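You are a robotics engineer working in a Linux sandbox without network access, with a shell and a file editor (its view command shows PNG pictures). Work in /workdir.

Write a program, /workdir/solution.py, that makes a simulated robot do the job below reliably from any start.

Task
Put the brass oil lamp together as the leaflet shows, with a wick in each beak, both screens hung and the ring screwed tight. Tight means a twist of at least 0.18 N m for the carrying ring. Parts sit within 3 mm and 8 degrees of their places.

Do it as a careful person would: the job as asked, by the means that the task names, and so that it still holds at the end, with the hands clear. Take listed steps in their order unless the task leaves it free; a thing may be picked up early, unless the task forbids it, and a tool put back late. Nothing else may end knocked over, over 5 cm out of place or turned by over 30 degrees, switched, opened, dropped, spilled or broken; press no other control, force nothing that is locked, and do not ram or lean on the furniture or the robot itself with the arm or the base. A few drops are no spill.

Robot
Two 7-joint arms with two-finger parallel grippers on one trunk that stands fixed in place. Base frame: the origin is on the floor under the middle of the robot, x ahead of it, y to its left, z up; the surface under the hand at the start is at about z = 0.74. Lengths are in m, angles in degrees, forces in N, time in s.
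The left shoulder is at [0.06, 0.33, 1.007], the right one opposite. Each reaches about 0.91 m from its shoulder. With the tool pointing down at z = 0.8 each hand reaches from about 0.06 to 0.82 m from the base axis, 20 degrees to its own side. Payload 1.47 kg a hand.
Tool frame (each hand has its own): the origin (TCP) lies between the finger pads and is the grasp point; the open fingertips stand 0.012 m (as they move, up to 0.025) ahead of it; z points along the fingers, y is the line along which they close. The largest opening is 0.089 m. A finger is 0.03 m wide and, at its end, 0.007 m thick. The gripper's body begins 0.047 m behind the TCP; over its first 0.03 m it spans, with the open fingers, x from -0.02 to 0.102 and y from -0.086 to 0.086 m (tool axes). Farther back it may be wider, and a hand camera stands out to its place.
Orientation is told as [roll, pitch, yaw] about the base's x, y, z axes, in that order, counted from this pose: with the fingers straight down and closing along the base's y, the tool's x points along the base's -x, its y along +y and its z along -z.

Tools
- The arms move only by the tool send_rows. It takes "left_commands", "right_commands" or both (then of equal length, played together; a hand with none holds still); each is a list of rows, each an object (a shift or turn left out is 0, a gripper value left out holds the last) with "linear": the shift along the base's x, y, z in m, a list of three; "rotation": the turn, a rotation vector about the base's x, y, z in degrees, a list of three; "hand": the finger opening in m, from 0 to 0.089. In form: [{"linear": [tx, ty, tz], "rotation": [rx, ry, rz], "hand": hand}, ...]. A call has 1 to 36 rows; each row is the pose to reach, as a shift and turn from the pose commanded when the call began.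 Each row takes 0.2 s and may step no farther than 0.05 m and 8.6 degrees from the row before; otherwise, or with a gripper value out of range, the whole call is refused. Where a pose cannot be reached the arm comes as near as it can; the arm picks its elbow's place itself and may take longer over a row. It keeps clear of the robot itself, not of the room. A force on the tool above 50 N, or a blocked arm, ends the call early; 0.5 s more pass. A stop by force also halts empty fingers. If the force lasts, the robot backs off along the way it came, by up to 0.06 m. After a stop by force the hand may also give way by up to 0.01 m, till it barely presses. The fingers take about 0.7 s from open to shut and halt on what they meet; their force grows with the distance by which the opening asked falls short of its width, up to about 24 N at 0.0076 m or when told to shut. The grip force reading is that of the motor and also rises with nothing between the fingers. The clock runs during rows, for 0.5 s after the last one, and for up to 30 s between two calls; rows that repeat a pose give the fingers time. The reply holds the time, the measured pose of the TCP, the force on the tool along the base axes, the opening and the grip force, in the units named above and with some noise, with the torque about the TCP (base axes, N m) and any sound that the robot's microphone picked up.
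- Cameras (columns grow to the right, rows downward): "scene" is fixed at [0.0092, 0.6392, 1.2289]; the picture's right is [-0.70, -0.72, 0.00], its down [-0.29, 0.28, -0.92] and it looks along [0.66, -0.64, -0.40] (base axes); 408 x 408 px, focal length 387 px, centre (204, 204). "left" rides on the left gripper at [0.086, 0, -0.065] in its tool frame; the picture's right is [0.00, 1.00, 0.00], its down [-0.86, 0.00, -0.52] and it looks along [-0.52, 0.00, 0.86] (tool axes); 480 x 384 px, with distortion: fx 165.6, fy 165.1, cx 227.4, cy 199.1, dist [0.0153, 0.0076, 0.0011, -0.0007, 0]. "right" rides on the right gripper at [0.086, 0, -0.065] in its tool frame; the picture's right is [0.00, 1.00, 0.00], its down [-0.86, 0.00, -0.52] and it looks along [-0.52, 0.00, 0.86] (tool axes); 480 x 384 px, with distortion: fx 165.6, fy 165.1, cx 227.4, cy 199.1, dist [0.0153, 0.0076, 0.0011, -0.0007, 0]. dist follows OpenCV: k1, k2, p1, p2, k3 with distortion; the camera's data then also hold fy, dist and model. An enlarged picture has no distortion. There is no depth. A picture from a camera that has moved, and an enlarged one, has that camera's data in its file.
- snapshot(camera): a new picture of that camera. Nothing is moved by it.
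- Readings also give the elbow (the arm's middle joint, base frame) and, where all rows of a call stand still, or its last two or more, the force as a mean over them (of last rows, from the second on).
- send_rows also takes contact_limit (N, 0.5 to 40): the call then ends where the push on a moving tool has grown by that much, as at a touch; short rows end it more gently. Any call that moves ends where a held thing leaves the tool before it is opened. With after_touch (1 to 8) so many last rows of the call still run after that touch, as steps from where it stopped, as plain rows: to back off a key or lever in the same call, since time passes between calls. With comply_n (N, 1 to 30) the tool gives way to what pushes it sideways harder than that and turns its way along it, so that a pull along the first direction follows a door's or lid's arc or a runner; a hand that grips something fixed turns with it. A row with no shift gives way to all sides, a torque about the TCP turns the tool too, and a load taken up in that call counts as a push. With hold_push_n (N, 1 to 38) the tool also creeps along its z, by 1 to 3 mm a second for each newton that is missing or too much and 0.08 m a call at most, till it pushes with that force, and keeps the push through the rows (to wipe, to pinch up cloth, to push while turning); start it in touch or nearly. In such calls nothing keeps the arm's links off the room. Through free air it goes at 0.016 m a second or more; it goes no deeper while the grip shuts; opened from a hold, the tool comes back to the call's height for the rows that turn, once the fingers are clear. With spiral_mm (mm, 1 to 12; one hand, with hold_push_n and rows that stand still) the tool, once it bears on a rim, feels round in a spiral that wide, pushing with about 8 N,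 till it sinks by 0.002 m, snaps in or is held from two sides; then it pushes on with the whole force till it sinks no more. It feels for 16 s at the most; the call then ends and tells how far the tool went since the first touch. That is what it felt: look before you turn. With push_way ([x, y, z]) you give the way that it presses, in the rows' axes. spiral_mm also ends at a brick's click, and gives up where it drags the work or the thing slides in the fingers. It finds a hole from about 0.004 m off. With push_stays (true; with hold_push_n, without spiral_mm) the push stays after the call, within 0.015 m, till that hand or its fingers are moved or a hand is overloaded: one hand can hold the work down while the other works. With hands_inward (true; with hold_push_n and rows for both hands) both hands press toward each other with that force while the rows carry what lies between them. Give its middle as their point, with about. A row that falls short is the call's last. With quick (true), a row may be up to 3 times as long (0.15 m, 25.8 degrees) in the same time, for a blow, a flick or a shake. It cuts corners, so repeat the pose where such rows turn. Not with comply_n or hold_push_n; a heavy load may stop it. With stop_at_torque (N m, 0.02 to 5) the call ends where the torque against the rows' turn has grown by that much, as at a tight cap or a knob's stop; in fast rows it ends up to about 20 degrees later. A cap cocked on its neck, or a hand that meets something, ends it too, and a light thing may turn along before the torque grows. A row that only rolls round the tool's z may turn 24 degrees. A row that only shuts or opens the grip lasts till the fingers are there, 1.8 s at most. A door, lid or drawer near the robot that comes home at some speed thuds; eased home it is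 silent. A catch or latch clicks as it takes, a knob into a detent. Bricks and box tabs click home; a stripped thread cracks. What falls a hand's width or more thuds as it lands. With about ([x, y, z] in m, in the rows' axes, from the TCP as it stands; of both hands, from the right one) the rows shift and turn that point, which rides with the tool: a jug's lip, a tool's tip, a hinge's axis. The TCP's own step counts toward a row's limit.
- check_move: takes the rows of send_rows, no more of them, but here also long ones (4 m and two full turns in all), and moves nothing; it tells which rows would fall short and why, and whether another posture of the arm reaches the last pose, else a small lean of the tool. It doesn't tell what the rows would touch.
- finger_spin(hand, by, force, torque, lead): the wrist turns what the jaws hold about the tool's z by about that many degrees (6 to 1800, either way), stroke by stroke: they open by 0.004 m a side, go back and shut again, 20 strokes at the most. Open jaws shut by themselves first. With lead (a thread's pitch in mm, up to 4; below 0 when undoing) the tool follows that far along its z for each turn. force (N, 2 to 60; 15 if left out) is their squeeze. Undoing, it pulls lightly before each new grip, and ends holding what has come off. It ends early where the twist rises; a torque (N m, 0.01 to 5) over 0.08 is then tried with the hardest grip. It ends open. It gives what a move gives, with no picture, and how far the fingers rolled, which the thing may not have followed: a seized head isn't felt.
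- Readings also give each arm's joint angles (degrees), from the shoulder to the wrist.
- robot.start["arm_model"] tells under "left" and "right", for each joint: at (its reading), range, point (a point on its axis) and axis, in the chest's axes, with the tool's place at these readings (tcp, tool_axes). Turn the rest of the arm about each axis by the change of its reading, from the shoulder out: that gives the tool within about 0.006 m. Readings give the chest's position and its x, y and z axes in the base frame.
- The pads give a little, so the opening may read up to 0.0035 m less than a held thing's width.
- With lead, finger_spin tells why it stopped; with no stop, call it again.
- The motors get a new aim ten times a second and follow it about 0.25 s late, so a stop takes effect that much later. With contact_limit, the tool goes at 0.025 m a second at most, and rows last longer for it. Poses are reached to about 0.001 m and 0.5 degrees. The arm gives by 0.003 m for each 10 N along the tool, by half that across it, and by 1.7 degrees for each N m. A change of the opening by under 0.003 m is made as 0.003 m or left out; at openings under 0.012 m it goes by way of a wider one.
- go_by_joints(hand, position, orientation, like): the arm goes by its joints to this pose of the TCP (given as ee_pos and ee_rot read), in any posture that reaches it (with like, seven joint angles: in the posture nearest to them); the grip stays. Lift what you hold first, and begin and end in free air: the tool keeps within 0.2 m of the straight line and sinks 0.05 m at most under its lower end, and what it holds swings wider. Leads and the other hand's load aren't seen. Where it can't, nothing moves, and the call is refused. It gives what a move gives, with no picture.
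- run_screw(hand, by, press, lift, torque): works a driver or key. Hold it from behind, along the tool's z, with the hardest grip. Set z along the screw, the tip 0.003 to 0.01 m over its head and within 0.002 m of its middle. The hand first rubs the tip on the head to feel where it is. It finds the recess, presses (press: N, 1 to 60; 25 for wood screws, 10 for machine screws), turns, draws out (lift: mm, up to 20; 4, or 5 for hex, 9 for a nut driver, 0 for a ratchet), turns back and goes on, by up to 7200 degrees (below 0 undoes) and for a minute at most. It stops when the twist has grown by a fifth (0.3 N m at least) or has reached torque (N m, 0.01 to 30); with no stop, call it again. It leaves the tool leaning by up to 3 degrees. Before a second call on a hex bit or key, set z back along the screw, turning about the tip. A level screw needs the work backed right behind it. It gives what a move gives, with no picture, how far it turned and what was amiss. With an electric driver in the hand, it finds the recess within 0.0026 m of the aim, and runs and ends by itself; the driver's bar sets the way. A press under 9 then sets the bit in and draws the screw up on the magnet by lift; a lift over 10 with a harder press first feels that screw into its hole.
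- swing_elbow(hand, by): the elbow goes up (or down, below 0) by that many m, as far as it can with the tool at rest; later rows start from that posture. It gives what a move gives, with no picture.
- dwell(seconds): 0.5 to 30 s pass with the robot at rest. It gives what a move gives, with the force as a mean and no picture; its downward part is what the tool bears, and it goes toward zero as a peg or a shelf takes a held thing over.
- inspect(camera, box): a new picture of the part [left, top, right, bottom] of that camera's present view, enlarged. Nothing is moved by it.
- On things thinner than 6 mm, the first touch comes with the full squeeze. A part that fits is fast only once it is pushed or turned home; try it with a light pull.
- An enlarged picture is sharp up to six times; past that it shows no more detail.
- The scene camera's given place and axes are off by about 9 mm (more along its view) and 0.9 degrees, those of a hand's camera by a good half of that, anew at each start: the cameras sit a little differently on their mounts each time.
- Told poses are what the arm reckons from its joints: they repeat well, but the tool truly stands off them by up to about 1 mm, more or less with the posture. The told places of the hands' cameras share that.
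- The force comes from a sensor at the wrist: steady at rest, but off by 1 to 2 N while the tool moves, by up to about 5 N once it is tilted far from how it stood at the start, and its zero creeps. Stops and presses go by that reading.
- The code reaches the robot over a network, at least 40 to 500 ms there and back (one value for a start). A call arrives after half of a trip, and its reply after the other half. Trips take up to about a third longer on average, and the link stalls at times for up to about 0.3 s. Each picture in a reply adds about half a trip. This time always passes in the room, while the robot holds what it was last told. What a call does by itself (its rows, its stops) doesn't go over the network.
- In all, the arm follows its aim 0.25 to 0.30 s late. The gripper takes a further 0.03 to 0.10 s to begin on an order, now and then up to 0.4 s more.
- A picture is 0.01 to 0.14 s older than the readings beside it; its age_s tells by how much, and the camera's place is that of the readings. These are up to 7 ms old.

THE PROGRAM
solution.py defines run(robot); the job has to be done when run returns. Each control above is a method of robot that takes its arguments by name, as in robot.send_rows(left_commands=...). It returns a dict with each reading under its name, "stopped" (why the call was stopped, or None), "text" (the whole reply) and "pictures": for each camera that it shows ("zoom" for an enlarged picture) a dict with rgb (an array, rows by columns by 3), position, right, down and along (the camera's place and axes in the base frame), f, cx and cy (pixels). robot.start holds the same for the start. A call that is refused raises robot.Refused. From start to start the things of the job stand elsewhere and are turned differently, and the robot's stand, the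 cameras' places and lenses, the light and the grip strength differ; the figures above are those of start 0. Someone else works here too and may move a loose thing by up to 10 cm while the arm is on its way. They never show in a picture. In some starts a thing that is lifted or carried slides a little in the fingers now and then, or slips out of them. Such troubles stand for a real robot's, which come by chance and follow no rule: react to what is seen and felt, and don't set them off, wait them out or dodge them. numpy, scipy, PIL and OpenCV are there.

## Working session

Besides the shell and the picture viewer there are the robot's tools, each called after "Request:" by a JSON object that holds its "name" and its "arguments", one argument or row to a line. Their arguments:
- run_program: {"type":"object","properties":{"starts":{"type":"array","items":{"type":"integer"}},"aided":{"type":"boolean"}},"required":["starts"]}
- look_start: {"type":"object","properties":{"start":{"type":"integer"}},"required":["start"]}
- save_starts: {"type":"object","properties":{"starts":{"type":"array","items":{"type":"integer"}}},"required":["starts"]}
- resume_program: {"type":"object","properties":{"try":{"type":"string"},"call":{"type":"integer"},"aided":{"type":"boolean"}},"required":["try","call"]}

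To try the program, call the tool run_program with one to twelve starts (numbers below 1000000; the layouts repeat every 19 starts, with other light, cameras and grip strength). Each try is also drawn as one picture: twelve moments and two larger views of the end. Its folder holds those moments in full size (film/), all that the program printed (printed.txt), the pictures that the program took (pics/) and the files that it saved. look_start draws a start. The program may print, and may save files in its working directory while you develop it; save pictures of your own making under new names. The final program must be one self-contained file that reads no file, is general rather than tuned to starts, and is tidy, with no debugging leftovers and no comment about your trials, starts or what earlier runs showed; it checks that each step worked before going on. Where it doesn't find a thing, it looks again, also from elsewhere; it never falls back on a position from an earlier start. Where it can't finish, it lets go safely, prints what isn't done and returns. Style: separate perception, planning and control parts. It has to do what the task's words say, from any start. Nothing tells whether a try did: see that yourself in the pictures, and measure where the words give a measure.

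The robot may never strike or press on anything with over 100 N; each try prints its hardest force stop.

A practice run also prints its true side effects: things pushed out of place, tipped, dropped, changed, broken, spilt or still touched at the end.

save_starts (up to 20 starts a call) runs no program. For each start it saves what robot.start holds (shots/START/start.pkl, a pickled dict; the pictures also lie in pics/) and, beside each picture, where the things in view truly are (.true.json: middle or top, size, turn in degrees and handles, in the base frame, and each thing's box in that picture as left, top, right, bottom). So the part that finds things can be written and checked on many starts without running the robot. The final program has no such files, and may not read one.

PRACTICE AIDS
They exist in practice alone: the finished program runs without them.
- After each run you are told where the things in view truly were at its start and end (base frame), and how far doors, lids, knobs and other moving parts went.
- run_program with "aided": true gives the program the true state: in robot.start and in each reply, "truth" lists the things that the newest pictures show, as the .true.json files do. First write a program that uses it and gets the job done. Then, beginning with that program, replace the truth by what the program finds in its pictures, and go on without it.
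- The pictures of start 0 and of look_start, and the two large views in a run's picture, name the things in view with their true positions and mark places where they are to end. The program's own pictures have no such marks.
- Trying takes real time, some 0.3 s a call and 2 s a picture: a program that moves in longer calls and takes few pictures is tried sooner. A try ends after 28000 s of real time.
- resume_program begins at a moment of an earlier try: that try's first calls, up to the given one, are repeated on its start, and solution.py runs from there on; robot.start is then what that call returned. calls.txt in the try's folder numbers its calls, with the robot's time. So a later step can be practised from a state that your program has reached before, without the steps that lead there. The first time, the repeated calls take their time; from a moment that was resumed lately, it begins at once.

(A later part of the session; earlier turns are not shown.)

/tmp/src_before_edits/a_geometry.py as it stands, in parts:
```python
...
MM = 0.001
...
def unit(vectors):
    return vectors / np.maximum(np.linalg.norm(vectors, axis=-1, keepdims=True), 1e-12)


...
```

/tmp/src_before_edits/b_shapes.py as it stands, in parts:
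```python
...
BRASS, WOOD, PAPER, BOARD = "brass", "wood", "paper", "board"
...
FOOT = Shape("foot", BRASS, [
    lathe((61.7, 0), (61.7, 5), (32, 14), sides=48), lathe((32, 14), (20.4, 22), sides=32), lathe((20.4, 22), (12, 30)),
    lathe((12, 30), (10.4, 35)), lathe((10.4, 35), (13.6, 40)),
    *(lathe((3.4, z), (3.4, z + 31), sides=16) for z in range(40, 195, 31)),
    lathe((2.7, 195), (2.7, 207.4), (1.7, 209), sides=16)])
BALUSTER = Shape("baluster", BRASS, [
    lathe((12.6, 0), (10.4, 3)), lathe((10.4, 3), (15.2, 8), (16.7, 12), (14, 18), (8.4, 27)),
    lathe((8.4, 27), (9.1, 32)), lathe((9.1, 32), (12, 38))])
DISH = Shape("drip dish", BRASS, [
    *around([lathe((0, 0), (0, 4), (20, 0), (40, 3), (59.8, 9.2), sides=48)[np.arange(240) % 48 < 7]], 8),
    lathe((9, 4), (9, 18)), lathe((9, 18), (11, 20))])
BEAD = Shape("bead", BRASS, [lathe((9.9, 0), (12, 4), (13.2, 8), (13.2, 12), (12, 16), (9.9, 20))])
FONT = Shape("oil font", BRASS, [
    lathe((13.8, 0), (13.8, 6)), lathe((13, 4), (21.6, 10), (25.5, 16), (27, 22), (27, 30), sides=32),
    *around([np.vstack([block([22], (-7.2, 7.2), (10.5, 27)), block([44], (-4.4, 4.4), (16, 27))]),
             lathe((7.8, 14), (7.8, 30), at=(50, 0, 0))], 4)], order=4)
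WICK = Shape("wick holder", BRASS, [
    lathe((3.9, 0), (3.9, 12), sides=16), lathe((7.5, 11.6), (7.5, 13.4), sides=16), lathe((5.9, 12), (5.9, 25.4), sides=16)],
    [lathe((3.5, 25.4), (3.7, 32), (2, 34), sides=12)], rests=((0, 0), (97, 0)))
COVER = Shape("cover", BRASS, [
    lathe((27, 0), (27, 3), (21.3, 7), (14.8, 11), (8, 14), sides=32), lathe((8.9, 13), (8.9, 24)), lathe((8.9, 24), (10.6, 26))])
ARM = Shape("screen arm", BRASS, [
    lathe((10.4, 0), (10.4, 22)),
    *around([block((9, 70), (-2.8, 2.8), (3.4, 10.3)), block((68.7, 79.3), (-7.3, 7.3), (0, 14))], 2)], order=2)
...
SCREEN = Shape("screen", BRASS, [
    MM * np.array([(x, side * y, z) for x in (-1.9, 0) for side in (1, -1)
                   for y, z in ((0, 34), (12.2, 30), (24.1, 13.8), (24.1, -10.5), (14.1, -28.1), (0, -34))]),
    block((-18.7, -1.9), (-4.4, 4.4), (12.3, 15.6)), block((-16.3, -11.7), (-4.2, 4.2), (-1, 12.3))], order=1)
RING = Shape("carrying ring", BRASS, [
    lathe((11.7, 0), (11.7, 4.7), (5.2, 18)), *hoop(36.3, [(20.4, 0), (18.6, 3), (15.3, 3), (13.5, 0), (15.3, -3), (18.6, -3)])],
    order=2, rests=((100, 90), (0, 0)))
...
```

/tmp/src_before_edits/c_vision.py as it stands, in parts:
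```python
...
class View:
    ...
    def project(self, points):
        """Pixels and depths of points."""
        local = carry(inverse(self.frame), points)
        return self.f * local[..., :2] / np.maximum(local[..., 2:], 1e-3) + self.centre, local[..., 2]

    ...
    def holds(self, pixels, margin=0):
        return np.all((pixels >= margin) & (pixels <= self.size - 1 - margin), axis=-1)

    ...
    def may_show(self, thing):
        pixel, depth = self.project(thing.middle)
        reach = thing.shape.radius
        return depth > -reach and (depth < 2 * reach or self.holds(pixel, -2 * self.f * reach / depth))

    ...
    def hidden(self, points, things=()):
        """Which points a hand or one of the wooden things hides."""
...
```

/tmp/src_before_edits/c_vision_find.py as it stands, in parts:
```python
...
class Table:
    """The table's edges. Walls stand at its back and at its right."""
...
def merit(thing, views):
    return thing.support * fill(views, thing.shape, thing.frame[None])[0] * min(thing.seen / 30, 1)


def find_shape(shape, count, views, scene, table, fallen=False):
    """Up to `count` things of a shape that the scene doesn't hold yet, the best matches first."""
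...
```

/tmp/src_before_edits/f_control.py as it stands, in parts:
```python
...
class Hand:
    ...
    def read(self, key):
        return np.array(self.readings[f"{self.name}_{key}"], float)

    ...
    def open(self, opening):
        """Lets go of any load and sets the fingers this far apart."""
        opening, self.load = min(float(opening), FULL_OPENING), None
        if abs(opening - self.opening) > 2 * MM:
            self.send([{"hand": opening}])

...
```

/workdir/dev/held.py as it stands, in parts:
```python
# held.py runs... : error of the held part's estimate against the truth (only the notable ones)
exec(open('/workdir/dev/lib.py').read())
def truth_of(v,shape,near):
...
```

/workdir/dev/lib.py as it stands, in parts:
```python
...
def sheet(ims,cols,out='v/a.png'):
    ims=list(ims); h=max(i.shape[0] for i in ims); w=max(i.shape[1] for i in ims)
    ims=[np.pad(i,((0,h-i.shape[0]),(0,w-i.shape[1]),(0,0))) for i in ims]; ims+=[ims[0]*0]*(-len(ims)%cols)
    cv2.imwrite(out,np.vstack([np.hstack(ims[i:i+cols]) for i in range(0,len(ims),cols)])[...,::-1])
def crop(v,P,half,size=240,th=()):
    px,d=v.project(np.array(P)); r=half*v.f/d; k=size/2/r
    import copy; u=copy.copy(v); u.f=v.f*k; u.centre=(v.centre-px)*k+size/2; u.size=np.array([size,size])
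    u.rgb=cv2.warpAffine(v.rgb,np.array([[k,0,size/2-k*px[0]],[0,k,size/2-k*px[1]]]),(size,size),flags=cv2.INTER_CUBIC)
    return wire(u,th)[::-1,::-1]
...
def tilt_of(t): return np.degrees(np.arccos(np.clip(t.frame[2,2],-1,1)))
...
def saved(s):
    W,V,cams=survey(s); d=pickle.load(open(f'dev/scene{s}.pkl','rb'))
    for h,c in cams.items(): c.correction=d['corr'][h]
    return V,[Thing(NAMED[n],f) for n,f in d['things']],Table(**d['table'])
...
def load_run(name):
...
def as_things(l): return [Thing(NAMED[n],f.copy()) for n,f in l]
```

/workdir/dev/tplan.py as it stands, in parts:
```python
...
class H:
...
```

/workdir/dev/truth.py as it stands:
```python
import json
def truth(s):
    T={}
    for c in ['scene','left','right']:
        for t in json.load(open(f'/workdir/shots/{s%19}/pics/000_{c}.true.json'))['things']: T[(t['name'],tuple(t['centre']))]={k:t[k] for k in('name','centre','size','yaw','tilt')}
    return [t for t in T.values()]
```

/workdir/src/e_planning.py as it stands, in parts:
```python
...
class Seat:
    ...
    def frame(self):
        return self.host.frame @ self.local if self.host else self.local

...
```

```bash
cd /workdir && cat dev/lib.py && cat src/c_vision.py
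```

```text
import pickle,re,time,sys,glob,os
os.chdir('/workdir')
for f in sorted(glob.glob('src/*.py')): exec(compile(open(f).read(),f,'exec'))
np.set_printoptions(precision=2,suppress=True,linewidth=200)
exec(open('dev/truth.py').read())
def survey(s):
    L=pickle.load(open(f'runs/01{3+(s>9)}_start{s}/log.pkl','rb')); cams={e['hand']:Camera.of(e['pic'],e['tool']) for e in L[:2]}
    B=hand_boxes(.089); bl=lambda e:(e['tool']@B[0][:-2],B[1][:-2]+MM)
    W=[View([e['pic']],cams[e['hand']],bl(e)) for e in L[:2]]
    for v in W: learn_table_colour(v)
    return W,[View([a['pic'],b['pic']],cams[a['hand']],bl(a)) for a,b in zip(L[2::2],L[3::2])],cams
def overlay(v,things,scene=None,reach=3,flip=True,scale=1):
    im=cv2.resize(v.rgb,None,fx=scale,fy=scale,interpolation=cv2.INTER_CUBIC)
    for t in things:
        e=trace(t,v,*surroundings(t,v,scene or things),spacing=3)
        if e is None: continue
        seek(e,v,t.shape.colour,reach)
        for p,o,w in zip(e.pixels,e.offsets,e.weights):
            q=np.round((p+.5)*scale-.5).astype(int); im[q[1]:q[1]+scale,q[0]:q[0]+scale]=(0,255,0) if w>.5 and abs(o)<1.5 else (255,0,255)
    return im[::-1,::-1] if flip else im
def wire(v,th,K=1,im=None):
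    im=cv2.resize(v.rgb,None,fx=K,fy=K,interpolation=cv2.INTER_CUBIC) if im is None else im
    for t in th:
        if not v.may_show(t): continue
        px,hs=v.hulls(t.shape,t.frame); px=(px+.5)*K-.5
        for h in hs.values(): cv2.polylines(im,[np.round(np.clip(px[h],-1e4,1e4)*8).astype(np.int32)],True,(0,255,255),1,cv2.LINE_AA,3)
    return im
def sheet(ims,cols,out='v/a.png'):
    ims=list(ims); h=max(i.shape[0] for i in ims); w=max(i.shape[1] for i in ims)
    ims=[np.pad(i,((0,h-i.shape[0]),(0,w-i.shape[1]),(0,0))) for i in ims]; ims+=[ims[0]*0]*(-len(ims)%cols)
    cv2.imwrite(out,np.vstack([np.hstack(ims[i:i+cols]) for i in range(0,len(ims),cols)])[...,::-1])
def crop(v,P,half,size=240,th=()):
    px,d=v.project(np.array(P)); r=half*v.f/d; k=size/2/r
    import copy; u=copy.copy(v); u.f=v.f*k; u.centre=(v.centre-px)*k+size/2; u.size=np.array([size,size])
    u.rgb=cv2.warpAffine(v.rgb,np.array([[k,0,size/2-k*px[0]],[0,k,size/2-k*px[1]]]),(size,size),flags=cv2.INTER_CUBIC)
    return wire(u,th)[::-1,::-1]
KIND={'lamp foot':FOOT,'lamp baluster':BALUSTER,'drip dish':DISH,'brass bead':BEAD,'oil font':FONT,'wick holder':WICK,'domed cover':COVER,'screen arm':ARM,'wick stand':STAND,'screen rest':REST,'carrying ring':RING,'lamp screen':SCREEN}
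def tilt_of(t): return np.degrees(np.arccos(np.clip(t.frame[2,2],-1,1)))
NAMED={s.name:s for s in (*STOCK,LEAFLET)}
def saved(s):
    W,V,cams=survey(s); d=pickle.load(open(f'dev/scene{s}.pkl','rb'))
    for h,c in cams.items(): c.correction=d['corr'][h]
    return V,[Thing(NAMED[n],f) for n,f in d['things']],Table(**d['table'])
NAMED[UNSEEN.name]=UNSEEN
def load_run(name):
    import copy
    d=pickle.load(open(f'runs/{name}/log.pkl','rb')); cams={}
    def view(n,shared=False):
        e=d['views'][n]; v=View.__new__(View); v.rgb=cv2.imdecode(e['rgb'],1); v.told,v.f,v.centre,v.size,v.blinds=(e[k] for k in('told','f','centre','size','blinds'))
        c=Camera(**copy.deepcopy(e['camera'])); last=[x for x in d['views'].values() if x['hand']==e['hand']][-1]['camera']
        if c.table_colour is None: c.table_colour=last['table_colour']
        v.camera=cams.setdefault(e['hand'],Camera(**copy.deepcopy(last))) if shared else c; v.hand=e['hand']; v.truth=e['truth']; v.n=n; v.tool=e['tool']; return v
    return d,view,cams
def as_things(l): return [Thing(NAMED[n],f.copy()) for n,f in l]

# ======================================================================================
# Perception: pictures, outlines and pose fitting
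# ======================================================================================

FREE = np.array([1, 1, 1, 3, 3, 3.0])
UPRIGHT = np.array([1, 1, 0.05 * MM, 0.03 * DEG, 0.03 * DEG, 3])
MOUNT_PLAY = np.array([6 * MM, 6 * MM, 10 * MM] + [0.8 * DEG] * 3)
ARM_PLAY = np.array([1.5 * MM] * 3 + [0.15 * DEG] * 3)


@dataclass(eq=False)
class Thing:
    """A shape at a pose. `give` says how far a fit may take it: three shifts and three turns, along `axes`.

    It is not `certain` while it is being handled; `rest` is then the pose in which it lay.
    """
    shape: Shape
    frame: np.ndarray
    give: np.ndarray = field(default_factory=FREE.copy)
    axes: np.ndarray = field(default_factory=lambda: np.eye(3))
    support: float = 0.0
    seen: int = 0
    certain: bool = True
    rest: np.ndarray = None

    @property
    def middle(self):
        return carry(self.frame, self.shape.middle)

    @property
    def cloud(self):
        return np.c_[carry(self.frame, self.shape.cloud[:, :3]), self.shape.cloud[:, 3]]


@dataclass(eq=False)
class Camera:
    """A hand's camera: where the robot says it rides, what fits add to that, and the table's colour in it."""
    told: np.ndarray
    lens: tuple
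    size: np.ndarray
    correction: np.ndarray = field(default_factory=pose)
    play: np.ndarray = field(default_factory=MOUNT_PLAY.copy)
    table_colour: np.ndarray = None

    @classmethod
    def of(cls, picture, tool):
        return cls(inverse(tool) @ picture_pose(picture), (picture["f"], picture["cx"], picture["cy"]),
                   np.array(picture["rgb"].shape[1::-1]))

    def window(self, tool, points):
        """The part of the camera's field, of the same format, that shows the points from this tool pose."""
        local = carry(inverse(tool @ self.told @ self.correction), points)
        pixels = np.clip(self.lens[0] * local[:, :2] / np.maximum(local[:, 2:], 0.01) + self.lens[1:], 0, self.size)
        low, high = pixels.min(axis=0), pixels.max(axis=0)
        size = self.size / 96 * np.clip(np.ceil(96 * np.max((high - low) / self.size)), 16, 96)
        corner = np.clip((low + high - size) // 2, 0, self.size - size)
        return np.r_[corner, corner + size]


def picture_pose(picture):
    axes = np.array([picture["right"], picture["down"], picture["along"]], float).T
    return pose(picture["position"], Rotation.from_matrix(axes).as_matrix())


def ramp(values, low, high):
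    return np.clip((values - low) / (high - low), 0, 1)


class View:
    """Enlarged pictures from one place of a hand's camera, joined. `blinds` are the hands, as boxes."""

    def __init__(self, pictures, camera, blinds):
        self.camera, self.blinds = camera, blinds
        self.told, self.f = picture_pose(pictures[0]), pictures[0]["f"]
        centres = np.array([(picture["cx"], picture["cy"]) for picture in pictures]) - 0.5
        self.centre = centres.max(axis=0)
        self.size = (self.centre - centres.min(axis=0) + pictures[0]["rgb"].shape[1::-1]).astype(int)
        self.rgb = np.zeros((*self.size[::-1], 3), np.uint8)
        for picture, centre in zip(pictures, centres):
            shift = np.c_[np.eye(2), self.centre - centre]
            cv2.warpAffine(picture["rgb"], shift, self.size.tolist(), self.rgb, borderMode=cv2.BORDER_TRANSPARENT)

    @property
    def frame(self):
        return self.told @ self.camera.correction

    def loosen(self):
        """Gives the view a camera of its own, which a fit may shift by what the two arms disagree."""
        self.told, self.camera = self.frame, replace(self.camera, correction=np.eye(4), play=ARM_PLAY)
        return self.camera

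    def project(self, points):
        """Pixels and depths of points."""
        local = carry(inverse(self.frame), points)
        return self.f * local[..., :2] / np.maximum(local[..., 2:], 1e-3) + self.centre, local[..., 2]

    def meet(self, pixels, heights):
        """Where the rays through pixels reach these heights."""
        frame = self.frame
        rays = np.c_[(np.atleast_2d(pixels) - self.centre) / self.f, np.ones(len(np.atleast_2d(pixels)))] @ frame[:3, :3].T
        return frame[:3, 3] + rays * ((heights - frame[2, 3]) / np.minimum(rays[:, 2], -1e-3))[:, None]

    def holds(self, pixels, margin=0):
        return np.all((pixels >= margin) & (pixels <= self.size - 1 - margin), axis=-1)

    @cached_property
    def colours(self):
        """For each material: how much each pixel looks like it (0 to 1), and a channel that steps at its edges."""
        rgb = cv2.GaussianBlur(self.rgb.astype(np.float32), (0, 0), 0.7)
        red, green, blue = cv2.split(rgb / self.camera.table_colour.astype(np.float32))
        yellow, ruddy = (green - blue) / (green + 0.12), (red - green) / (green + 0.12)
        glint = np.maximum(ramp(rgb[..., 0], 240, 252) * ramp(rgb[..., 1], 228, 248), ramp(green, 1.38, 1.52))
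        wood = ramp(ruddy - 0.55 * yellow, 0.05, 0.13) * ramp(yellow, -0.08, -0.02)
        brass = np.maximum(ramp(yellow, 0.14, 0.34) * (1 - wood), glint)
        paper = ramp(-yellow, 0.03, 0.09) * ramp(yellow, -0.3, -0.22) * ramp(green, 0.3, 0.45)
        board = ramp(-abs(yellow - 0.02), -0.11, -0.06) * ramp(-abs(ruddy), -0.08, -0.04) * ramp(green, 0.3, 0.45)
        return {BRASS: (brass, np.maximum(green - blue + 0.35 * (green - red), 0.45 * glint)), WOOD: (wood, wood),
                PAPER: (paper, paper), BOARD: (board, board)}

    @cached_property
    def detail(self):
        """How sharply the colour changes at each pixel."""
        logs = np.log(cv2.GaussianBlur(self.rgb.astype(np.float32), (0, 0), 0.8) + 20)
        return np.minimum(cv2.morphologyEx(logs, cv2.MORPH_GRADIENT, np.ones((3, 3))).mean(axis=2), 0.25)

    def hulls(self, shape, frame):
        """The pixels of a shape's vertices, and for each piece in view the vertices on its outline."""
        pixels, depths = self.project(carry(frame, shape.vertices))
        low, high = np.minimum.reduceat(pixels, shape.ends[:-1]), np.maximum.reduceat(pixels, shape.ends[:-1])
        shown = np.all((high > 0) & (low < self.size), axis=1) & (np.minimum.reduceat(depths, shape.ends[:-1]) > 0.02)
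        flat = pixels.astype(np.float32)
        return pixels, {i: shape.ends[i] + cv2.convexHull(flat[shape.ends[i]:shape.ends[i + 1]], returnPoints=False)[:, 0]
                        for i in np.flatnonzero(shown)}

    def may_show(self, thing):
        pixel, depth = self.project(thing.middle)
        reach = thing.shape.radius
        return depth > -reach and (depth < 2 * reach or self.holds(pixel, -2 * self.f * reach / depth))

    def cover(self, things):
        """The mask of the pixels that the things cover."""
        mask = np.zeros(self.size[::-1], np.uint8)
        for thing in things:
            if self.may_show(thing):
                paint(mask, *self.hulls(thing.shape, thing.frame))
        return mask

    def hidden(self, points, things=()):
        """Which points a hand or one of the wooden things hides."""
        poses, halves = merged([self.blinds] + [(thing.frame @ thing.shape.boxes[0], thing.shape.boxes[1] - MM) for thing in things])
        eye = self.frame[:3, 3]
        origins = np.einsum("bi,bij->bj", eye - poses[:, :3, 3], poses[:, :3, :3])
        rates = 1 / (np.einsum("ni,bij->nbj", points - eye, poses[:, :3, :3]) + 1e-12)
        near, far = (-halves - origins) * rates, (halves - origins) * rates
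        enter, leave = np.minimum(near, far).max(axis=2), np.maximum(near, far).min(axis=2)
        return np.any((enter < leave) & (enter < 1) & (enter > 0), axis=1)


def paint(mask, pixels, hulls):
    for hull in hulls.values():
        cv2.fillConvexPoly(mask, np.round(np.clip(pixels[hull], -2e4, 2e4) * 8).astype(np.int32), 1, shift=3)


def lookup(image, pixels, interpolation=cv2.INTER_LINEAR):
    pixels = np.asarray(pixels, np.float32)
    grid = pixels.reshape(len(pixels), -1, 2)
    found = cv2.remap(image, grid, None, interpolation, borderMode=cv2.BORDER_REPLICATE)
    return found.reshape(pixels.shape[:-1] + image.shape[2:])


@dataclass
class Edges:
    """Points of an outline: where they are, their pixels and outward directions, and what the picture says."""
    points: np.ndarray
    pixels: np.ndarray
    normals: np.ndarray
    between: np.ndarray
    offsets: np.ndarray = None
    weights: np.ndarray = None


def trace(thing, view, clutter, wooden, spacing=4.0):
    """The points of a thing's outline that should show against another colour, or None."""
    if not view.may_show(thing):
        return None
    pixels, hulls = view.hulls(thing.shape, thing.frame)
    own = [hull for i, hull in hulls.items() if i < len(thing.shape.pieces)]
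    if not own:
        return None
    a, b = np.concatenate(own), np.concatenate([np.roll(hull, -1) for hull in own])
    lengths = norm(pixels[b] - pixels[a])
    run = np.cumsum(lengths)
    stations = np.arange(spacing / 2, run[-1], spacing)
    k = np.searchsorted(run, stations)
    a, b, share = a[k], b[k], (1 - (run[k] - stations) / lengths[k])[:, None]
    vertices = carry(thing.frame, thing.shape.vertices)
    points = vertices[a] * (1 - share) + vertices[b] * share
    spots, normals = view.project(points)[0], unit(pixels[b] - pixels[a])[:, ::-1] * (1, -1)
    keep = np.flatnonzero(view.holds(spots, 5))
    if len(keep) == 0:
        return None
    mask = clutter.copy()
    paint(mask, pixels, hulls)
    probes = spots[keep, None] + normals[keep, None] * np.array([2.0, 4.0])[:, None]
    keep = keep[~lookup(mask, probes, cv2.INTER_NEAREST).any(axis=1)]
    if len(keep):
        keep = keep[~view.hidden(points[keep], wooden)]
    if len(keep) < 4:
        return None
    return Edges(points[keep], spots[keep], normals[keep], np.c_[a, b, share][keep])


def seek(edges, view, colour, reach):
    """Finds, along each outline point's normal, where the colour ends. `reach` is in pixels."""
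    likeness, channel = view.colours[colour]
    steps = np.arange(-np.ceil(reach) - 3, np.ceil(reach) + 4)
    across = edges.normals[:, ::-1] * (1, -1)
    line = edges.pixels[:, None] + edges.normals[:, None] * steps[:, None]
    likeness = sum(lookup(likeness, line + side * across[:, None]) for side in (-0.7, 0.7)) / 2
    channel = sum(lookup(channel, line + side * across[:, None]) for side in (-0.7, 0.7)) / 2
    contrast = (likeness[:, 1:-5] + likeness[:, 2:-4] - likeness[:, 4:-2] - likeness[:, 5:-1]) / 2
    best = np.argmax(contrast * (1 - 0.5 * (steps[3:-3] / (reach + 1)) ** 2), axis=1)
    rows = np.arange(len(best))
    window = best[:, None] + np.arange(6)
    slopes = np.maximum(-np.diff(channel, axis=1), 0)[rows[:, None], window] ** 2 + 1e-9
    edges.offsets = (slopes * (steps[window] + 0.5)).sum(axis=1) / slopes.sum(axis=1)
    edges.weights = ramp(contrast[rows, best], 0.15, 0.5)
    return edges


def leverage(edges, view):
    """Pixels along the normal that each outline point moves for each metre along x, y and z."""
    frame = view.frame
    local = carry(inverse(frame), edges.points)
    rates = np.c_[edges.normals, -np.sum(edges.normals * local[:, :2], axis=1) / local[:, 2]]
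    return (view.f * rates / local[:, 2:]) @ frame[:3, :3].T


def surroundings(thing, view, scene):
    """The mask of what is not to be mistaken for the thing in a view, and the wooden things that may hide it."""
    others = [other for other in scene if other is not thing and other.shape.colour != PAPER]
    near = [other for other in others if other.shape.colour == BRASS or thing.shape.colour != BRASS]
    return cv2.dilate(view.cover(near), np.ones((3, 3))), [other for other in others if other.shape.colour == WOOD]


def fit(things, views, scene, reaches=(6, 4, 2, 1.5, 1), cameras=()):
    """Moves the things (and the given cameras) until their outlines meet the edges in the views.

    `reaches` are the search widths in mm, one for each round. Afterwards each thing's `support` is
    the share of its outline that lies on an edge, and `seen` the number of points that count.
    """
    size = 6 * (len(things) + len(cameras))
    pairs = [(i, view, surroundings(thing, view, scene)) for i, thing in enumerate(things)
             for view in views if view.may_show(thing)]
    anchors = [thing.frame for thing in things]
    springs = [np.kron(np.eye(2), thing.axes) / thing.give for thing in things] + [np.diag(1 / c.play) for c in cameras]
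    stiffness = block_diag(*[spring @ spring.T for spring in springs])
    damping = np.diag(np.tile([1 / (5 * MM)] * 3 + [1 / (6 * DEG)] * 3, size // 6) ** 2)
    for reach in (*reaches, None):
        blocks, hits = [], np.zeros((len(things), 2))
        for i, view, around_it in pairs:
            edges = trace(things[i], view, *around_it)
            if edges is None:
                continue
            per_mm = view.f * MM / np.median(view.project(edges.points)[1])
            width = max((reach or 1) * per_mm, 2.5)
            seek(edges, view, things[i].shape.colour, width)
            hits[i] += np.sum(edges.weights * (abs(edges.offsets) < max(1.5, 0.7 * per_mm))), len(edges.weights)
            rates = leverage(edges, view)
            columns, rows = list(range(6 * i, 6 * i + 6)), [rates, np.cross(edges.points - things[i].middle, rates)]
            if view.camera in cameras:
                first = 6 * (len(things) + cameras.index(view.camera))
                turn, eye = view.frame[:3, :3], view.frame[:3, 3]
                columns += range(first, first + 6)
                rows += [-rates @ turn, -np.cross(edges.points - eye, rates) @ turn]
            blocks.append((columns, np.hstack(rows), edges, width, max(0.8, 0.25 * per_mm)))
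        if reach is None:
            break
        pulls = [np.r_[carry(a, t.shape.middle) - t.middle, turn_between(t.frame, a)] for t, a in zip(things, anchors)]
        pulls += [-np.r_[c.correction[:3, 3], turn_between(np.eye(4), c.correction)] for c in cameras]
        step = np.zeros(size)
        for narrowing in (0.7, 0.45, 0.3):
            normal, right = stiffness + damping, stiffness @ np.concatenate(pulls)
            for columns, rows, edges, width, noise in blocks:
                misses = (edges.offsets - rows @ step[columns]) / max(narrowing * width, noise)
                weighted = rows * (edges.weights / (1 + misses ** 2) ** 2 / (2 * noise) ** 2)[:, None]
                normal[np.ix_(columns, columns)] += weighted.T @ rows
                right[columns] += weighted.T @ edges.offsets
            step = np.linalg.solve(normal, right)
        step = step.reshape(-1, 6)
        for thing, move in zip(things, step):
            thing.frame = twist(move, thing.middle) @ thing.frame
        for camera, move in zip(cameras, step[len(things):]):
            camera.correction = camera.correction @ twist(move)
    for thing, (good, count) in zip(things, hits):
        thing.support, thing.seen = good / max(count, 1), int(count)
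```

```bash
cd /workdir && export OMP_NUM_THREADS=1 OPENBLAS_NUM_THREADS=1 && ls runs | tr '\n' ' '; echo; cat dev/slips.sh; grep -h "^STOCK missing .*t[0-9]" runs/0{18,19,2?}_*/log.txt -H | cut -c1-200; cat > /tmp/b.py <<'EOF'
exec(open('/workdir/dev/lib.py').read())
d,view,_=load_run('023_start12'); ims=[]
ns=sorted(d['views'])
def bead(v): return [np.array(t['centre']) for t in (v.truth or []) if t['name']=='brass bead']
for n in ns:
    if n<=141 or 187<=n<=222:
        v=view(n); b=bead(v)
        if not b or b[0][2]>0.76: continue
        px,dep=v.project(b[0])
        if dep>0 and v.holds(px,10) and not v.hidden(b[0][None])[0]:
            im=np.ascontiguousarray(crop(v,b[0],0.02,150)); cv2.putText(im,f"{n} {v.f*MM/dep:.1f}",(2,12),0,.45,(0,0,255),1); ims.append(im)
sheet(ims,8); print(len(ims))
EOF
python3 /tmp/b.py
```

```text
002_start0 003_start5 004_start5 005_start5 006_start1 007_start9 008_start9 009_start13 010_start0 010_start4 010_start5 010_start6 011_start5 012_start5 013_start0 013_start1 013_start2 013_start3 013_start4 013_start5 013_start6 013_start7 013_start8 013_start9 014_start10 014_start11 014_start12 014_start13 014_start14 014_start15 014_start16 014_start17 014_start18 015_start0 015_start1 016_start1 017_start0 018_start0 018_start1 018_start2 018_start3 019_start0 020_start0 021_start4 021_start5 021_start7 021_start9 022_start10 022_start18 022_start6 022_start8 023_start11 023_start12 023_start13 023_start14 
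#!/bin/bash
for r in "$@"; do awk -v r=$r '/^PICK|^PUT_|^PASS/{ph=$1} /^ +[0-9]+ t/{ if(!s){prev=last; last=$0} } /^MISHAP.*slipped/&&!s{s=1; name=$0; sub(/.* the /,"",name); sub(/ slipped.*/,"",name); name=$5; match(prev,/P\[[^]]*\]/); a=substr(prev,RSTART,RLENGTH); match(last,/P\[[^]]*\]/); b=substr(last,RSTART,RLENGTH); split(last,w," ")} /^STOCK/&&s{s=0; print r, w[1], name, ph, w[4], a, b, $0}' /workdir/runs/$r/log.txt; done | sed -E 's/ +/ /g; s/\[ /[/g; s/\.[0-9]?//g; s/STOCK missing \[\]//' | cut -c1-200
runs/018_start1/log.txt:STOCK missing [] screen[ 431.8 -244.6  746.8]t67
runs/018_start1/log.txt:STOCK missing [] screen[ 487.  -150.9  746.8]t67
runs/018_start3/log.txt:STOCK missing [] holder[ 557.8 -231.7  747.1]t98
runs/021_start4/log.txt:STOCK missing [] font[516.3 -23.3 755. ]t0
runs/021_start4/log.txt:STOCK missing [] screen[ 509.  -123.3  748.7]t75
runs/021_start4/log.txt:STOCK missing [] cover[764.  146.8 753. ]t0
runs/021_start5/log.txt:STOCK missing [] bead[395.1 220.8 750. ]t0
runs/021_start5/log.txt:STOCK missing [] font[476.5 321.7 755. ]t0
runs/021_start9/log.txt:STOCK missing [] ring[431.6 134.1 747.7]t100
runs/022_start18/log.txt:STOCK missing [] screen[ 579.  -330.7  748.7]t79
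runs/022_start18/log.txt:STOCK missing [] screen[ 580.8 -344.2  748.4]t75
runs/022_start18/log.txt:STOCK missing [] screen[ 584.  -350.   747.8]t68
runs/022_start6/log.txt:STOCK missing [] dish[756.5 -14.5 750. ]t0
runs/022_start6/log.txt:STOCK missing [] font[478.5 172.  755. ]t0
runs/022_start6/log.txt:STOCK missing [] screen[ 476.7 -268.9  748.7]t74
runs/022_start6/log.txt:STOCK missing [] screen[ 477.4 -202.2  746.8]t67
runs/023_start12/log.txt:STOCK missing [] bead[658.2  59.2 750. ]t0
runs/023_start14/log.txt:STOCK missing [] arm[ 596.2 -326.5  751. ]t0
28grep: runs/019_*/log.txt: No such file or directory
```

View /workdir/v/a.png

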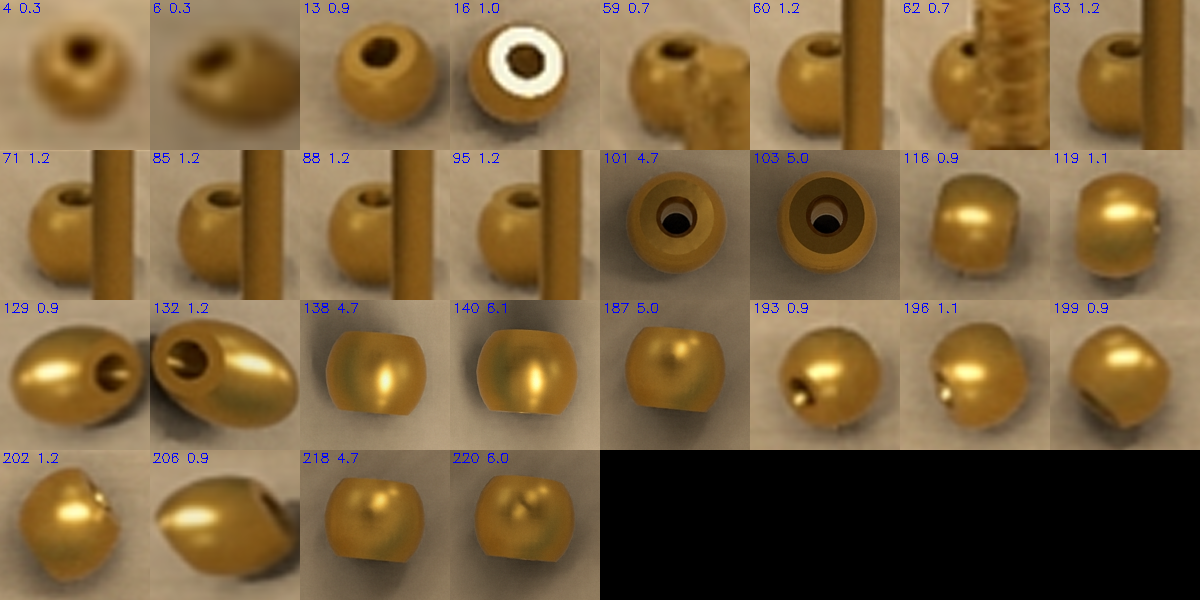

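```bash
cd /workdir && export OMP_NUM_THREADS=1 OPENBLAS_NUM_THREADS=1 && cat dev/mkexp.sh; cat dev/truth.py | head -40; cat > /tmp/b.py <<'EOF'
exec(open('/workdir/dev/lib.py').read())
d,view,_=load_run('023_start12')
ns=[n for n in sorted(d['views']) if 108<=n<=135]
V=[view(n,True) for n in ns]; table=Table(**d['table'])
scene=[t for t in as_things(d['views'][ns[-1]]['things']) if t.shape is not BEAD]
print([t for t in V[0].truth if 'bead' in t['name']])
for fallen in (False,True):
    t0=time.time(); f=find_shape(BEAD,1,V,scene,table,fallen)[0]; print(fallen,f.middle*1000,tilt_of(f),f.frame[:3,2],f.support,f.seen,merit(f,V),time.time()-t0)
EOF
python3 /tmp/b.py
```

```text
#!/bin/bash
# mkexp.sh START exp.py : solution.py = src + model of START + exp.py (for resume experiments)
cd /workdir
python3 - "$1" > /tmp/model.py <<'PY'
import pickle,sys
st=pickle.load(open(f'/workdir/shots/{sys.argv[1]}/start.pkl','rb'))
print('_ST=',repr({k:st[k] for k in ('arm_model','chest position','chest axes')}))
PY
cat $(ls src/*.py | LC_ALL=C sort) /tmp/model.py $2 > solution.py; python3 -m py_compile solution.py; rm -rf __pycache__
import json
def truth(s):
    T={}
    for c in ['scene','left','right']:
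        for t in json.load(open(f'/workdir/shots/{s%19}/pics/000_{c}.true.json'))['things']: T[(t['name'],tuple(t['centre']))]={k:t[k] for k in('name','centre','size','yaw','tilt')}
    return [t for t in T.values()]
[{'name': 'brass bead', 'centre': [0.658, 0.059, 0.752], 'size': [0.027, 0.027, 0.02], 'yaw': 168.0, 'tilt': 97, 'foot_top_z': [0.734, 0.771]}]
False [658.15  59.22 750.  ] 2.338155425277186e-05 [ 0. -0.  1.] 0.6804123711340206 97 0.6300121478813211 0.27609777450561523
True [657.56  57.57 752.56] 79.41314080904671 [-0.19 -0.96  0.18] 0.9175257731958762 97 0.9041515073825404 0.6886105537414551
```

```bash
cd /workdir && export OMP_NUM_THREADS=1 OPENBLAS_NUM_THREADS=1 && cat > /tmp/c.py <<'EOF'
exec(open('/workdir/dev/lib.py').read())
for s in map(int,sys.argv[1:]):
    V,things,table=saved(s); out=[]
    t0=time.time()
    for th in things:
        if th.shape.colour!=BRASS or th.shape in (FOOT,SCREEN): continue
        scene=[t for t in things if t is not th]
        u=find_shape(th.shape,1,V,scene,table,False); f=find_shape(th.shape,1,V,scene,table,True)
        sh=[v for v in V if v.may_show(th)]
        out.append(f"{th.shape.name.split()[-1][:4]} "+(f"{merit(u[0],sh):.2f}" if u else "-")+"/"+(f"{merit(f[0],sh):.2f}t{tilt_of(f[0]):.0f}" if f else "-"))
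    print(s,f"{time.time()-t0:.0f}s",*out,flush=True)
EOF
python3 /tmp/c.py 0 2 4 6 8 10 12 14 > /tmp/c0.txt 2>&1 & python3 /tmp/c.py 1 3 5 7 9 11 13 15 > /tmp/c1.txt 2>&1; wait; cat /tmp/c0.txt /tmp/c1.txt
```

```text
0 18s dish 0.87/0.87t1 font 0.95/0.94t0 cove 0.83/0.73t177 arm 0.95/0.96t3 balu 0.98/0.99t1 ring 0.92/0.93t99 bead 0.88/0.94t176 hold 0.94/0.91t100 hold 0.83/0.83t0 hold 0.77/0.82t1 hold 0.69/0.65t18
2 22s dish 0.98/0.99t0 font 0.81/0.81t1 cove 0.92/0.52t162 arm 0.92/0.91t0 balu 1.00/0.99t1 ring 0.80/0.80t99 bead 0.91/0.88t162 hold 0.80/0.81t1 hold 0.80/0.58t27 hold 0.79/0.77t4 hold 0.76/0.76t2
4 14s dish 0.95/0.96t179 font 0.84/0.84t0 cove 0.90/0.91t4 arm 0.98/0.98t2 balu 0.93/0.67t19 ring 0.84/0.85t100 bead 0.77/0.78t98 hold 0.88/0.87t99 hold 0.85/0.79t0 hold 0.71/0.67t5 hold 0.72/0.73t2
6 18s dish 0.99/0.99t180 font 0.85/0.65t179 cove 0.88/0.89t4 arm 0.89/0.92t1 balu 0.92/0.92t1 ring 0.85/0.85t100 bead 0.96/0.97t12 hold 0.87/0.84t3 hold 0.79/0.76t1 hold 0.77/0.76t3 hold 0.76/0.75t3
8 20s dish 0.99/1.00t0 font 0.64/0.64t0 cove 0.92/0.74t176 arm 0.93/0.93t0 balu 0.94/0.95t1 ring 0.92/0.93t100 bead 0.99/0.98t179 hold 0.80/0.75t1 hold 0.77/0.77t3 hold 0.73/0.74t1 hold 0.68/0.62t12
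10 17s dish 0.97/0.98t180 font 0.76/0.75t0 cove 0.96/0.78t179 arm 0.97/0.97t6 balu 0.98/0.96t0 ring 0.92/0.92t100 bead 0.64/0.74t162 hold 0.81/0.77t3 hold 0.81/0.75t1 hold 0.76/0.72t2 hold 0.76/0.70t1
12 25s dish 0.96/0.99t1 font 0.89/0.90t0 cove 0.95/0.78t176 arm 0.89/0.71t179 balu 0.90/0.96t0 ring 0.93/0.93t100 bead 0.74/0.84t109 hold 0.82/0.82t1 hold 0.81/0.85t1 hold 0.82/0.82t2 hold 0.76/0.80t9
14 18s dish 0.94/0.94t1 font 0.82/0.84t0 cove 0.75/0.50t149 arm 0.84/0.86t1 balu 0.92/0.94t0 ring 0.93/0.93t100 bead 0.86/0.90t177 hold 0.79/0.75t2 hold 0.77/0.75t0 hold 0.59/0.63t11 hold 0.60/0.67t5
1 18s dish 0.97/0.98t0 font 0.89/0.90t0 cove 0.91/0.91t4 balu 0.90/0.81t2 ring 0.94/0.94t100 bead 0.94/0.93t15 hold 0.87/0.86t1 hold 0.80/0.83t3 hold 0.76/0.75t1 hold 0.77/0.76t99 arm 0.88/0.62t88
3 20s dish 0.97/0.97t0 font 0.57/0.56t0 cove 0.84/0.62t170 arm 0.89/0.90t0 balu 0.72/0.67t7 ring 0.94/0.95t101 bead 0.74/0.83t176 hold 0.82/0.80t3 hold 0.76/0.78t2 hold 0.71/0.65t7 hold 0.73/0.70t1
5 17s dish 0.91/0.98t179 font 0.73/0.80t1 cove 0.94/0.94t1 arm 0.90/0.91t1 balu 0.87/0.91t0 ring 0.93/0.93t101 bead 0.86/0.90t21 hold 0.78/0.81t1 hold 0.76/0.78t2 hold 0.73/0.74t14 hold 0.67/0.66t4
7 13s dish 0.97/0.97t0 font 0.80/0.83t1 cove 0.93/0.94t3 arm 0.93/0.93t5 balu 0.94/0.95t1 ring 0.94/0.94t99 bead 0.98/0.98t14 hold 0.80/0.82t7 hold 0.79/0.68t10 hold 0.77/0.60t33 hold 0.69/0.68t7
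9 18s dish 0.99/0.99t0 font 0.73/0.74t0 cove 0.89/0.66t178 arm 0.83/0.84t3 balu 0.99/0.83t173 ring 0.91/0.92t100 bead 0.98/0.97t21 hold 0.86/0.84t1 hold 0.83/0.81t1 hold 0.84/0.81t1 hold 0.65/0.61t5
11 21s dish 0.97/0.98t179 font 0.70/0.70t1 cove 0.90/0.68t175 arm 0.94/0.94t3 balu 0.97/0.97t0 ring 0.88/0.88t100 bead 0.85/0.86t9 hold 0.84/0.85t1 hold 0.77/0.77t1 hold 0.71/0.78t4 hold 0.69/0.70t10
13 16s dish 0.95/0.94t180 font 0.72/0.76t0 cove 0.97/0.98t4 arm 0.96/0.96t4 balu 0.95/0.94t0 ring 0.92/0.92t100 bead 0.98/0.96t94 hold 0.77/0.76t2 hold 0.75/0.73t2 hold 0.71/0.70t1 hold 0.68/0.68t1
15 18s dish 0.94/0.95t179 font 0.85/0.85t1 cove 0.96/0.50t162 arm 0.93/0.92t1 balu 0.98/0.99t0 ring 0.90/0.90t99 bead 0.90/0.92t10 hold 0.80/0.79t1 hold 0.73/0.74t0 hold 0.64/0.63t8 hold 0.55/0.53t5
```

```bash
cd /workdir && export OMP_NUM_THREADS=1 OPENBLAS_NUM_THREADS=1 && cat > /tmp/d.py <<'EOF'
exec(open('/workdir/dev/lib.py').read())
rng=np.random.default_rng(0)
for sh in (BALUSTER,DISH,BEAD,FONT,WICK,COVER,ARM,SCREEN,RING):
    V=sh.vertices; lo,hi=V.min(0),V.max(0); P=rng.uniform(lo,hi,(200000,3)); ins=np.zeros(len(P),bool)
    for p in sh.pieces:
        e=ConvexHull(p,qhull_options='QJ').equations; ins|=(P@e[:,:3].T+e[:,3]<0).all(1)
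    c=P[ins].mean(0); H=V[ConvexHull(V).vertices]-c
    D=unit(rng.normal(size=(1500,3)))  # down directions in part frame
    for it in range(900):
        s=H[np.argmax(D@H.T,1)]; g=s-D*np.sum(s*D,1)[:,None]; D=unit(D-unit(g+1e-12)*(0.02 if it<500 else 0.004))
    tilt=np.degrees(np.arccos(-D[:,2])); turn=np.degrees(np.arctan2(D[:,1],D[:,0]))
    if sh.order: 
        span=360/sh.order; turn=abs((turn+span/2)%span-span/2)
    else: turn*=0
    turn[(tilt<3)|(tilt>177)]=0
    from collections import Counter
    C=Counter(zip((np.round(tilt/4)*4).astype(int).tolist(),(np.round(turn/15)*15).astype(int).tolist()))
    print(sh.name,(c*1000).round(1),[(k,round(100*n/len(D))) for k,n in C.most_common(8) if n>10])
EOF
python3 /tmp/d.py; cat dev/tplan.py
```

```text
baluster [-0.  -0.  16.5] [((100, 0), 58), ((72, 0), 25), ((0, 0), 10), ((180, 0), 6)]
drip dish [-0.1  0.   5.5] [((0, 0), 54), ((180, 0), 46)]
bead [ 0.  0. 10.] [((108, 0), 28), ((72, 0), 27), ((0, 0), 15), ((180, 0), 14), ((92, 0), 8), ((88, 0), 7)]
oil font [ 0.1  0.1 19.1] [((0, 0), 42), ((180, 0), 41), ((88, 45), 12), ((92, 45), 5)]
wick holder [-0.  0. 15.] [((96, 0), 98), ((0, 0), 2)]
cover [-0.1 -0.   7. ] [((124, 0), 55), ((0, 0), 38), ((180, 0), 7)]
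screen arm [-0.1  0.1  8.8] [((0, 0), 27), ((92, 90), 26), ((88, 90), 24), ((180, 0), 22)]
screen [-2.9  0.   2.1] [((80, 150), 40), ((88, 0), 29), ((92, 0), 15), ((68, 180), 10), ((80, 180), 4), ((132, 180), 1)]
carrying ring [ 0.  -0.  18.3] [((100, 90), 91), ((0, 0), 9)]
exec(open('/workdir/dev/lib.py').read())
class H:
    def __init__(s,st,n):
        s.name=n; s.side=1 if n=='left' else -1; s.chain=Chain(st['arm_model'][n],pose(st['chest position'])); s.opening=.089; s.load=None
        s.home=s.q=s.chain.postures([tool_pose([.3,s.side*.36,1.12],[0,0,180])])[0][0]
def world(s):
    d=pickle.load(open(f'dev/scene{s}.pkl','rb')); st=pickle.load(open(f'shots/{s}/start.pkl','rb'))
    w=World(Table(**d['table']),[H(st,n) for n in('left','right')],[Thing(NAMED[n],f) for n,f in d['things']]); w.lamp=w.loose(FOOT)
    for t in w.things:
        if t.shape is not LEAFLET: settle(t)
    for h in w.hands: h.camera=None; h.q=h.home=plan_home(w,h)
    return w
def do(w,p,seat):
    part=p.target; shape=part.shape; h=p.hand; h.load=part; q=plan_place(h,w.free_space(h,w.lamp),shape,seat,p.grip); out=f'{h.name[0]}{GRIPS[shape].index(p.grip)}/{p.cost:.1f}'
    if not q or q.cost>PASSING:
        o=w.other(h); sp=w.free_space(o,w.lamp,[part]); on=[plan_place(o,sp,shape,seat,g) for g in GRIPS[shape]]
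        m=plan_meeting(w,h,part,p.grip,on)
        if m: q=[x for x in on if x and x.grip is m[1].grip][0]; out+=f'>{GRIPS[shape].index(q.grip)}/{m[0].cost:.1f}'
    h.load=None
    if not q: return out+'/NOPLACE'
    if seat.host: part.frame=seat.frame; w.lamp.append(part)
    else: part.frame=q.way[-1]@inverse(q.grip.tool); settle(part)
    return out+f'/{q.cost:.1f}'
def sim(s,w=None):
    w=w or world(s); t0=time.time(); w.site,aside=choose_site(w); out=f'{s} site {w.site[:2]} aside {[a.shape.name for a in aside]}'
    for h in w.hands: h.q=h.home=plan_home(w,h)
    for a in aside: p=plan_aside(w,a); out+=' '+(do(w,*p) if p else 'NONE')
    if norm(w.site-w.lamp[0].frame[:3,3])>.002:
        p,lift=plan_shift(w); out+=f' shift {p and (p.hand.name[0],round(float(p.cost),1))} {lift:.3f}'; w.lamp[0].frame=pose(w.site)
    out+=' |'
    for _ in range(18):
        shape=next_shape(w)
        if not shape: break
        parts=w.loose(shape); seats=free_seats(w,shape); p=plan_fetch(w,parts,seats); tag=shape.name.split()[-1][:3]
        if not p: p=plan_clearing(w,parts); tag+=f'!CLEAR({p and p[0].target.shape.name})'
        if not p: parts[0].frame=seats[0].frame; w.lamp.append(parts[0]); out+=f' {tag}:NONE'
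        else: out+=f' {tag}:'+do(w,*p)
    print(out,f't={time.time()-t0:.0f}',flush=True)
if __name__=='__main__':
    for s in map(int,sys.argv[1:]): sim(s)
```

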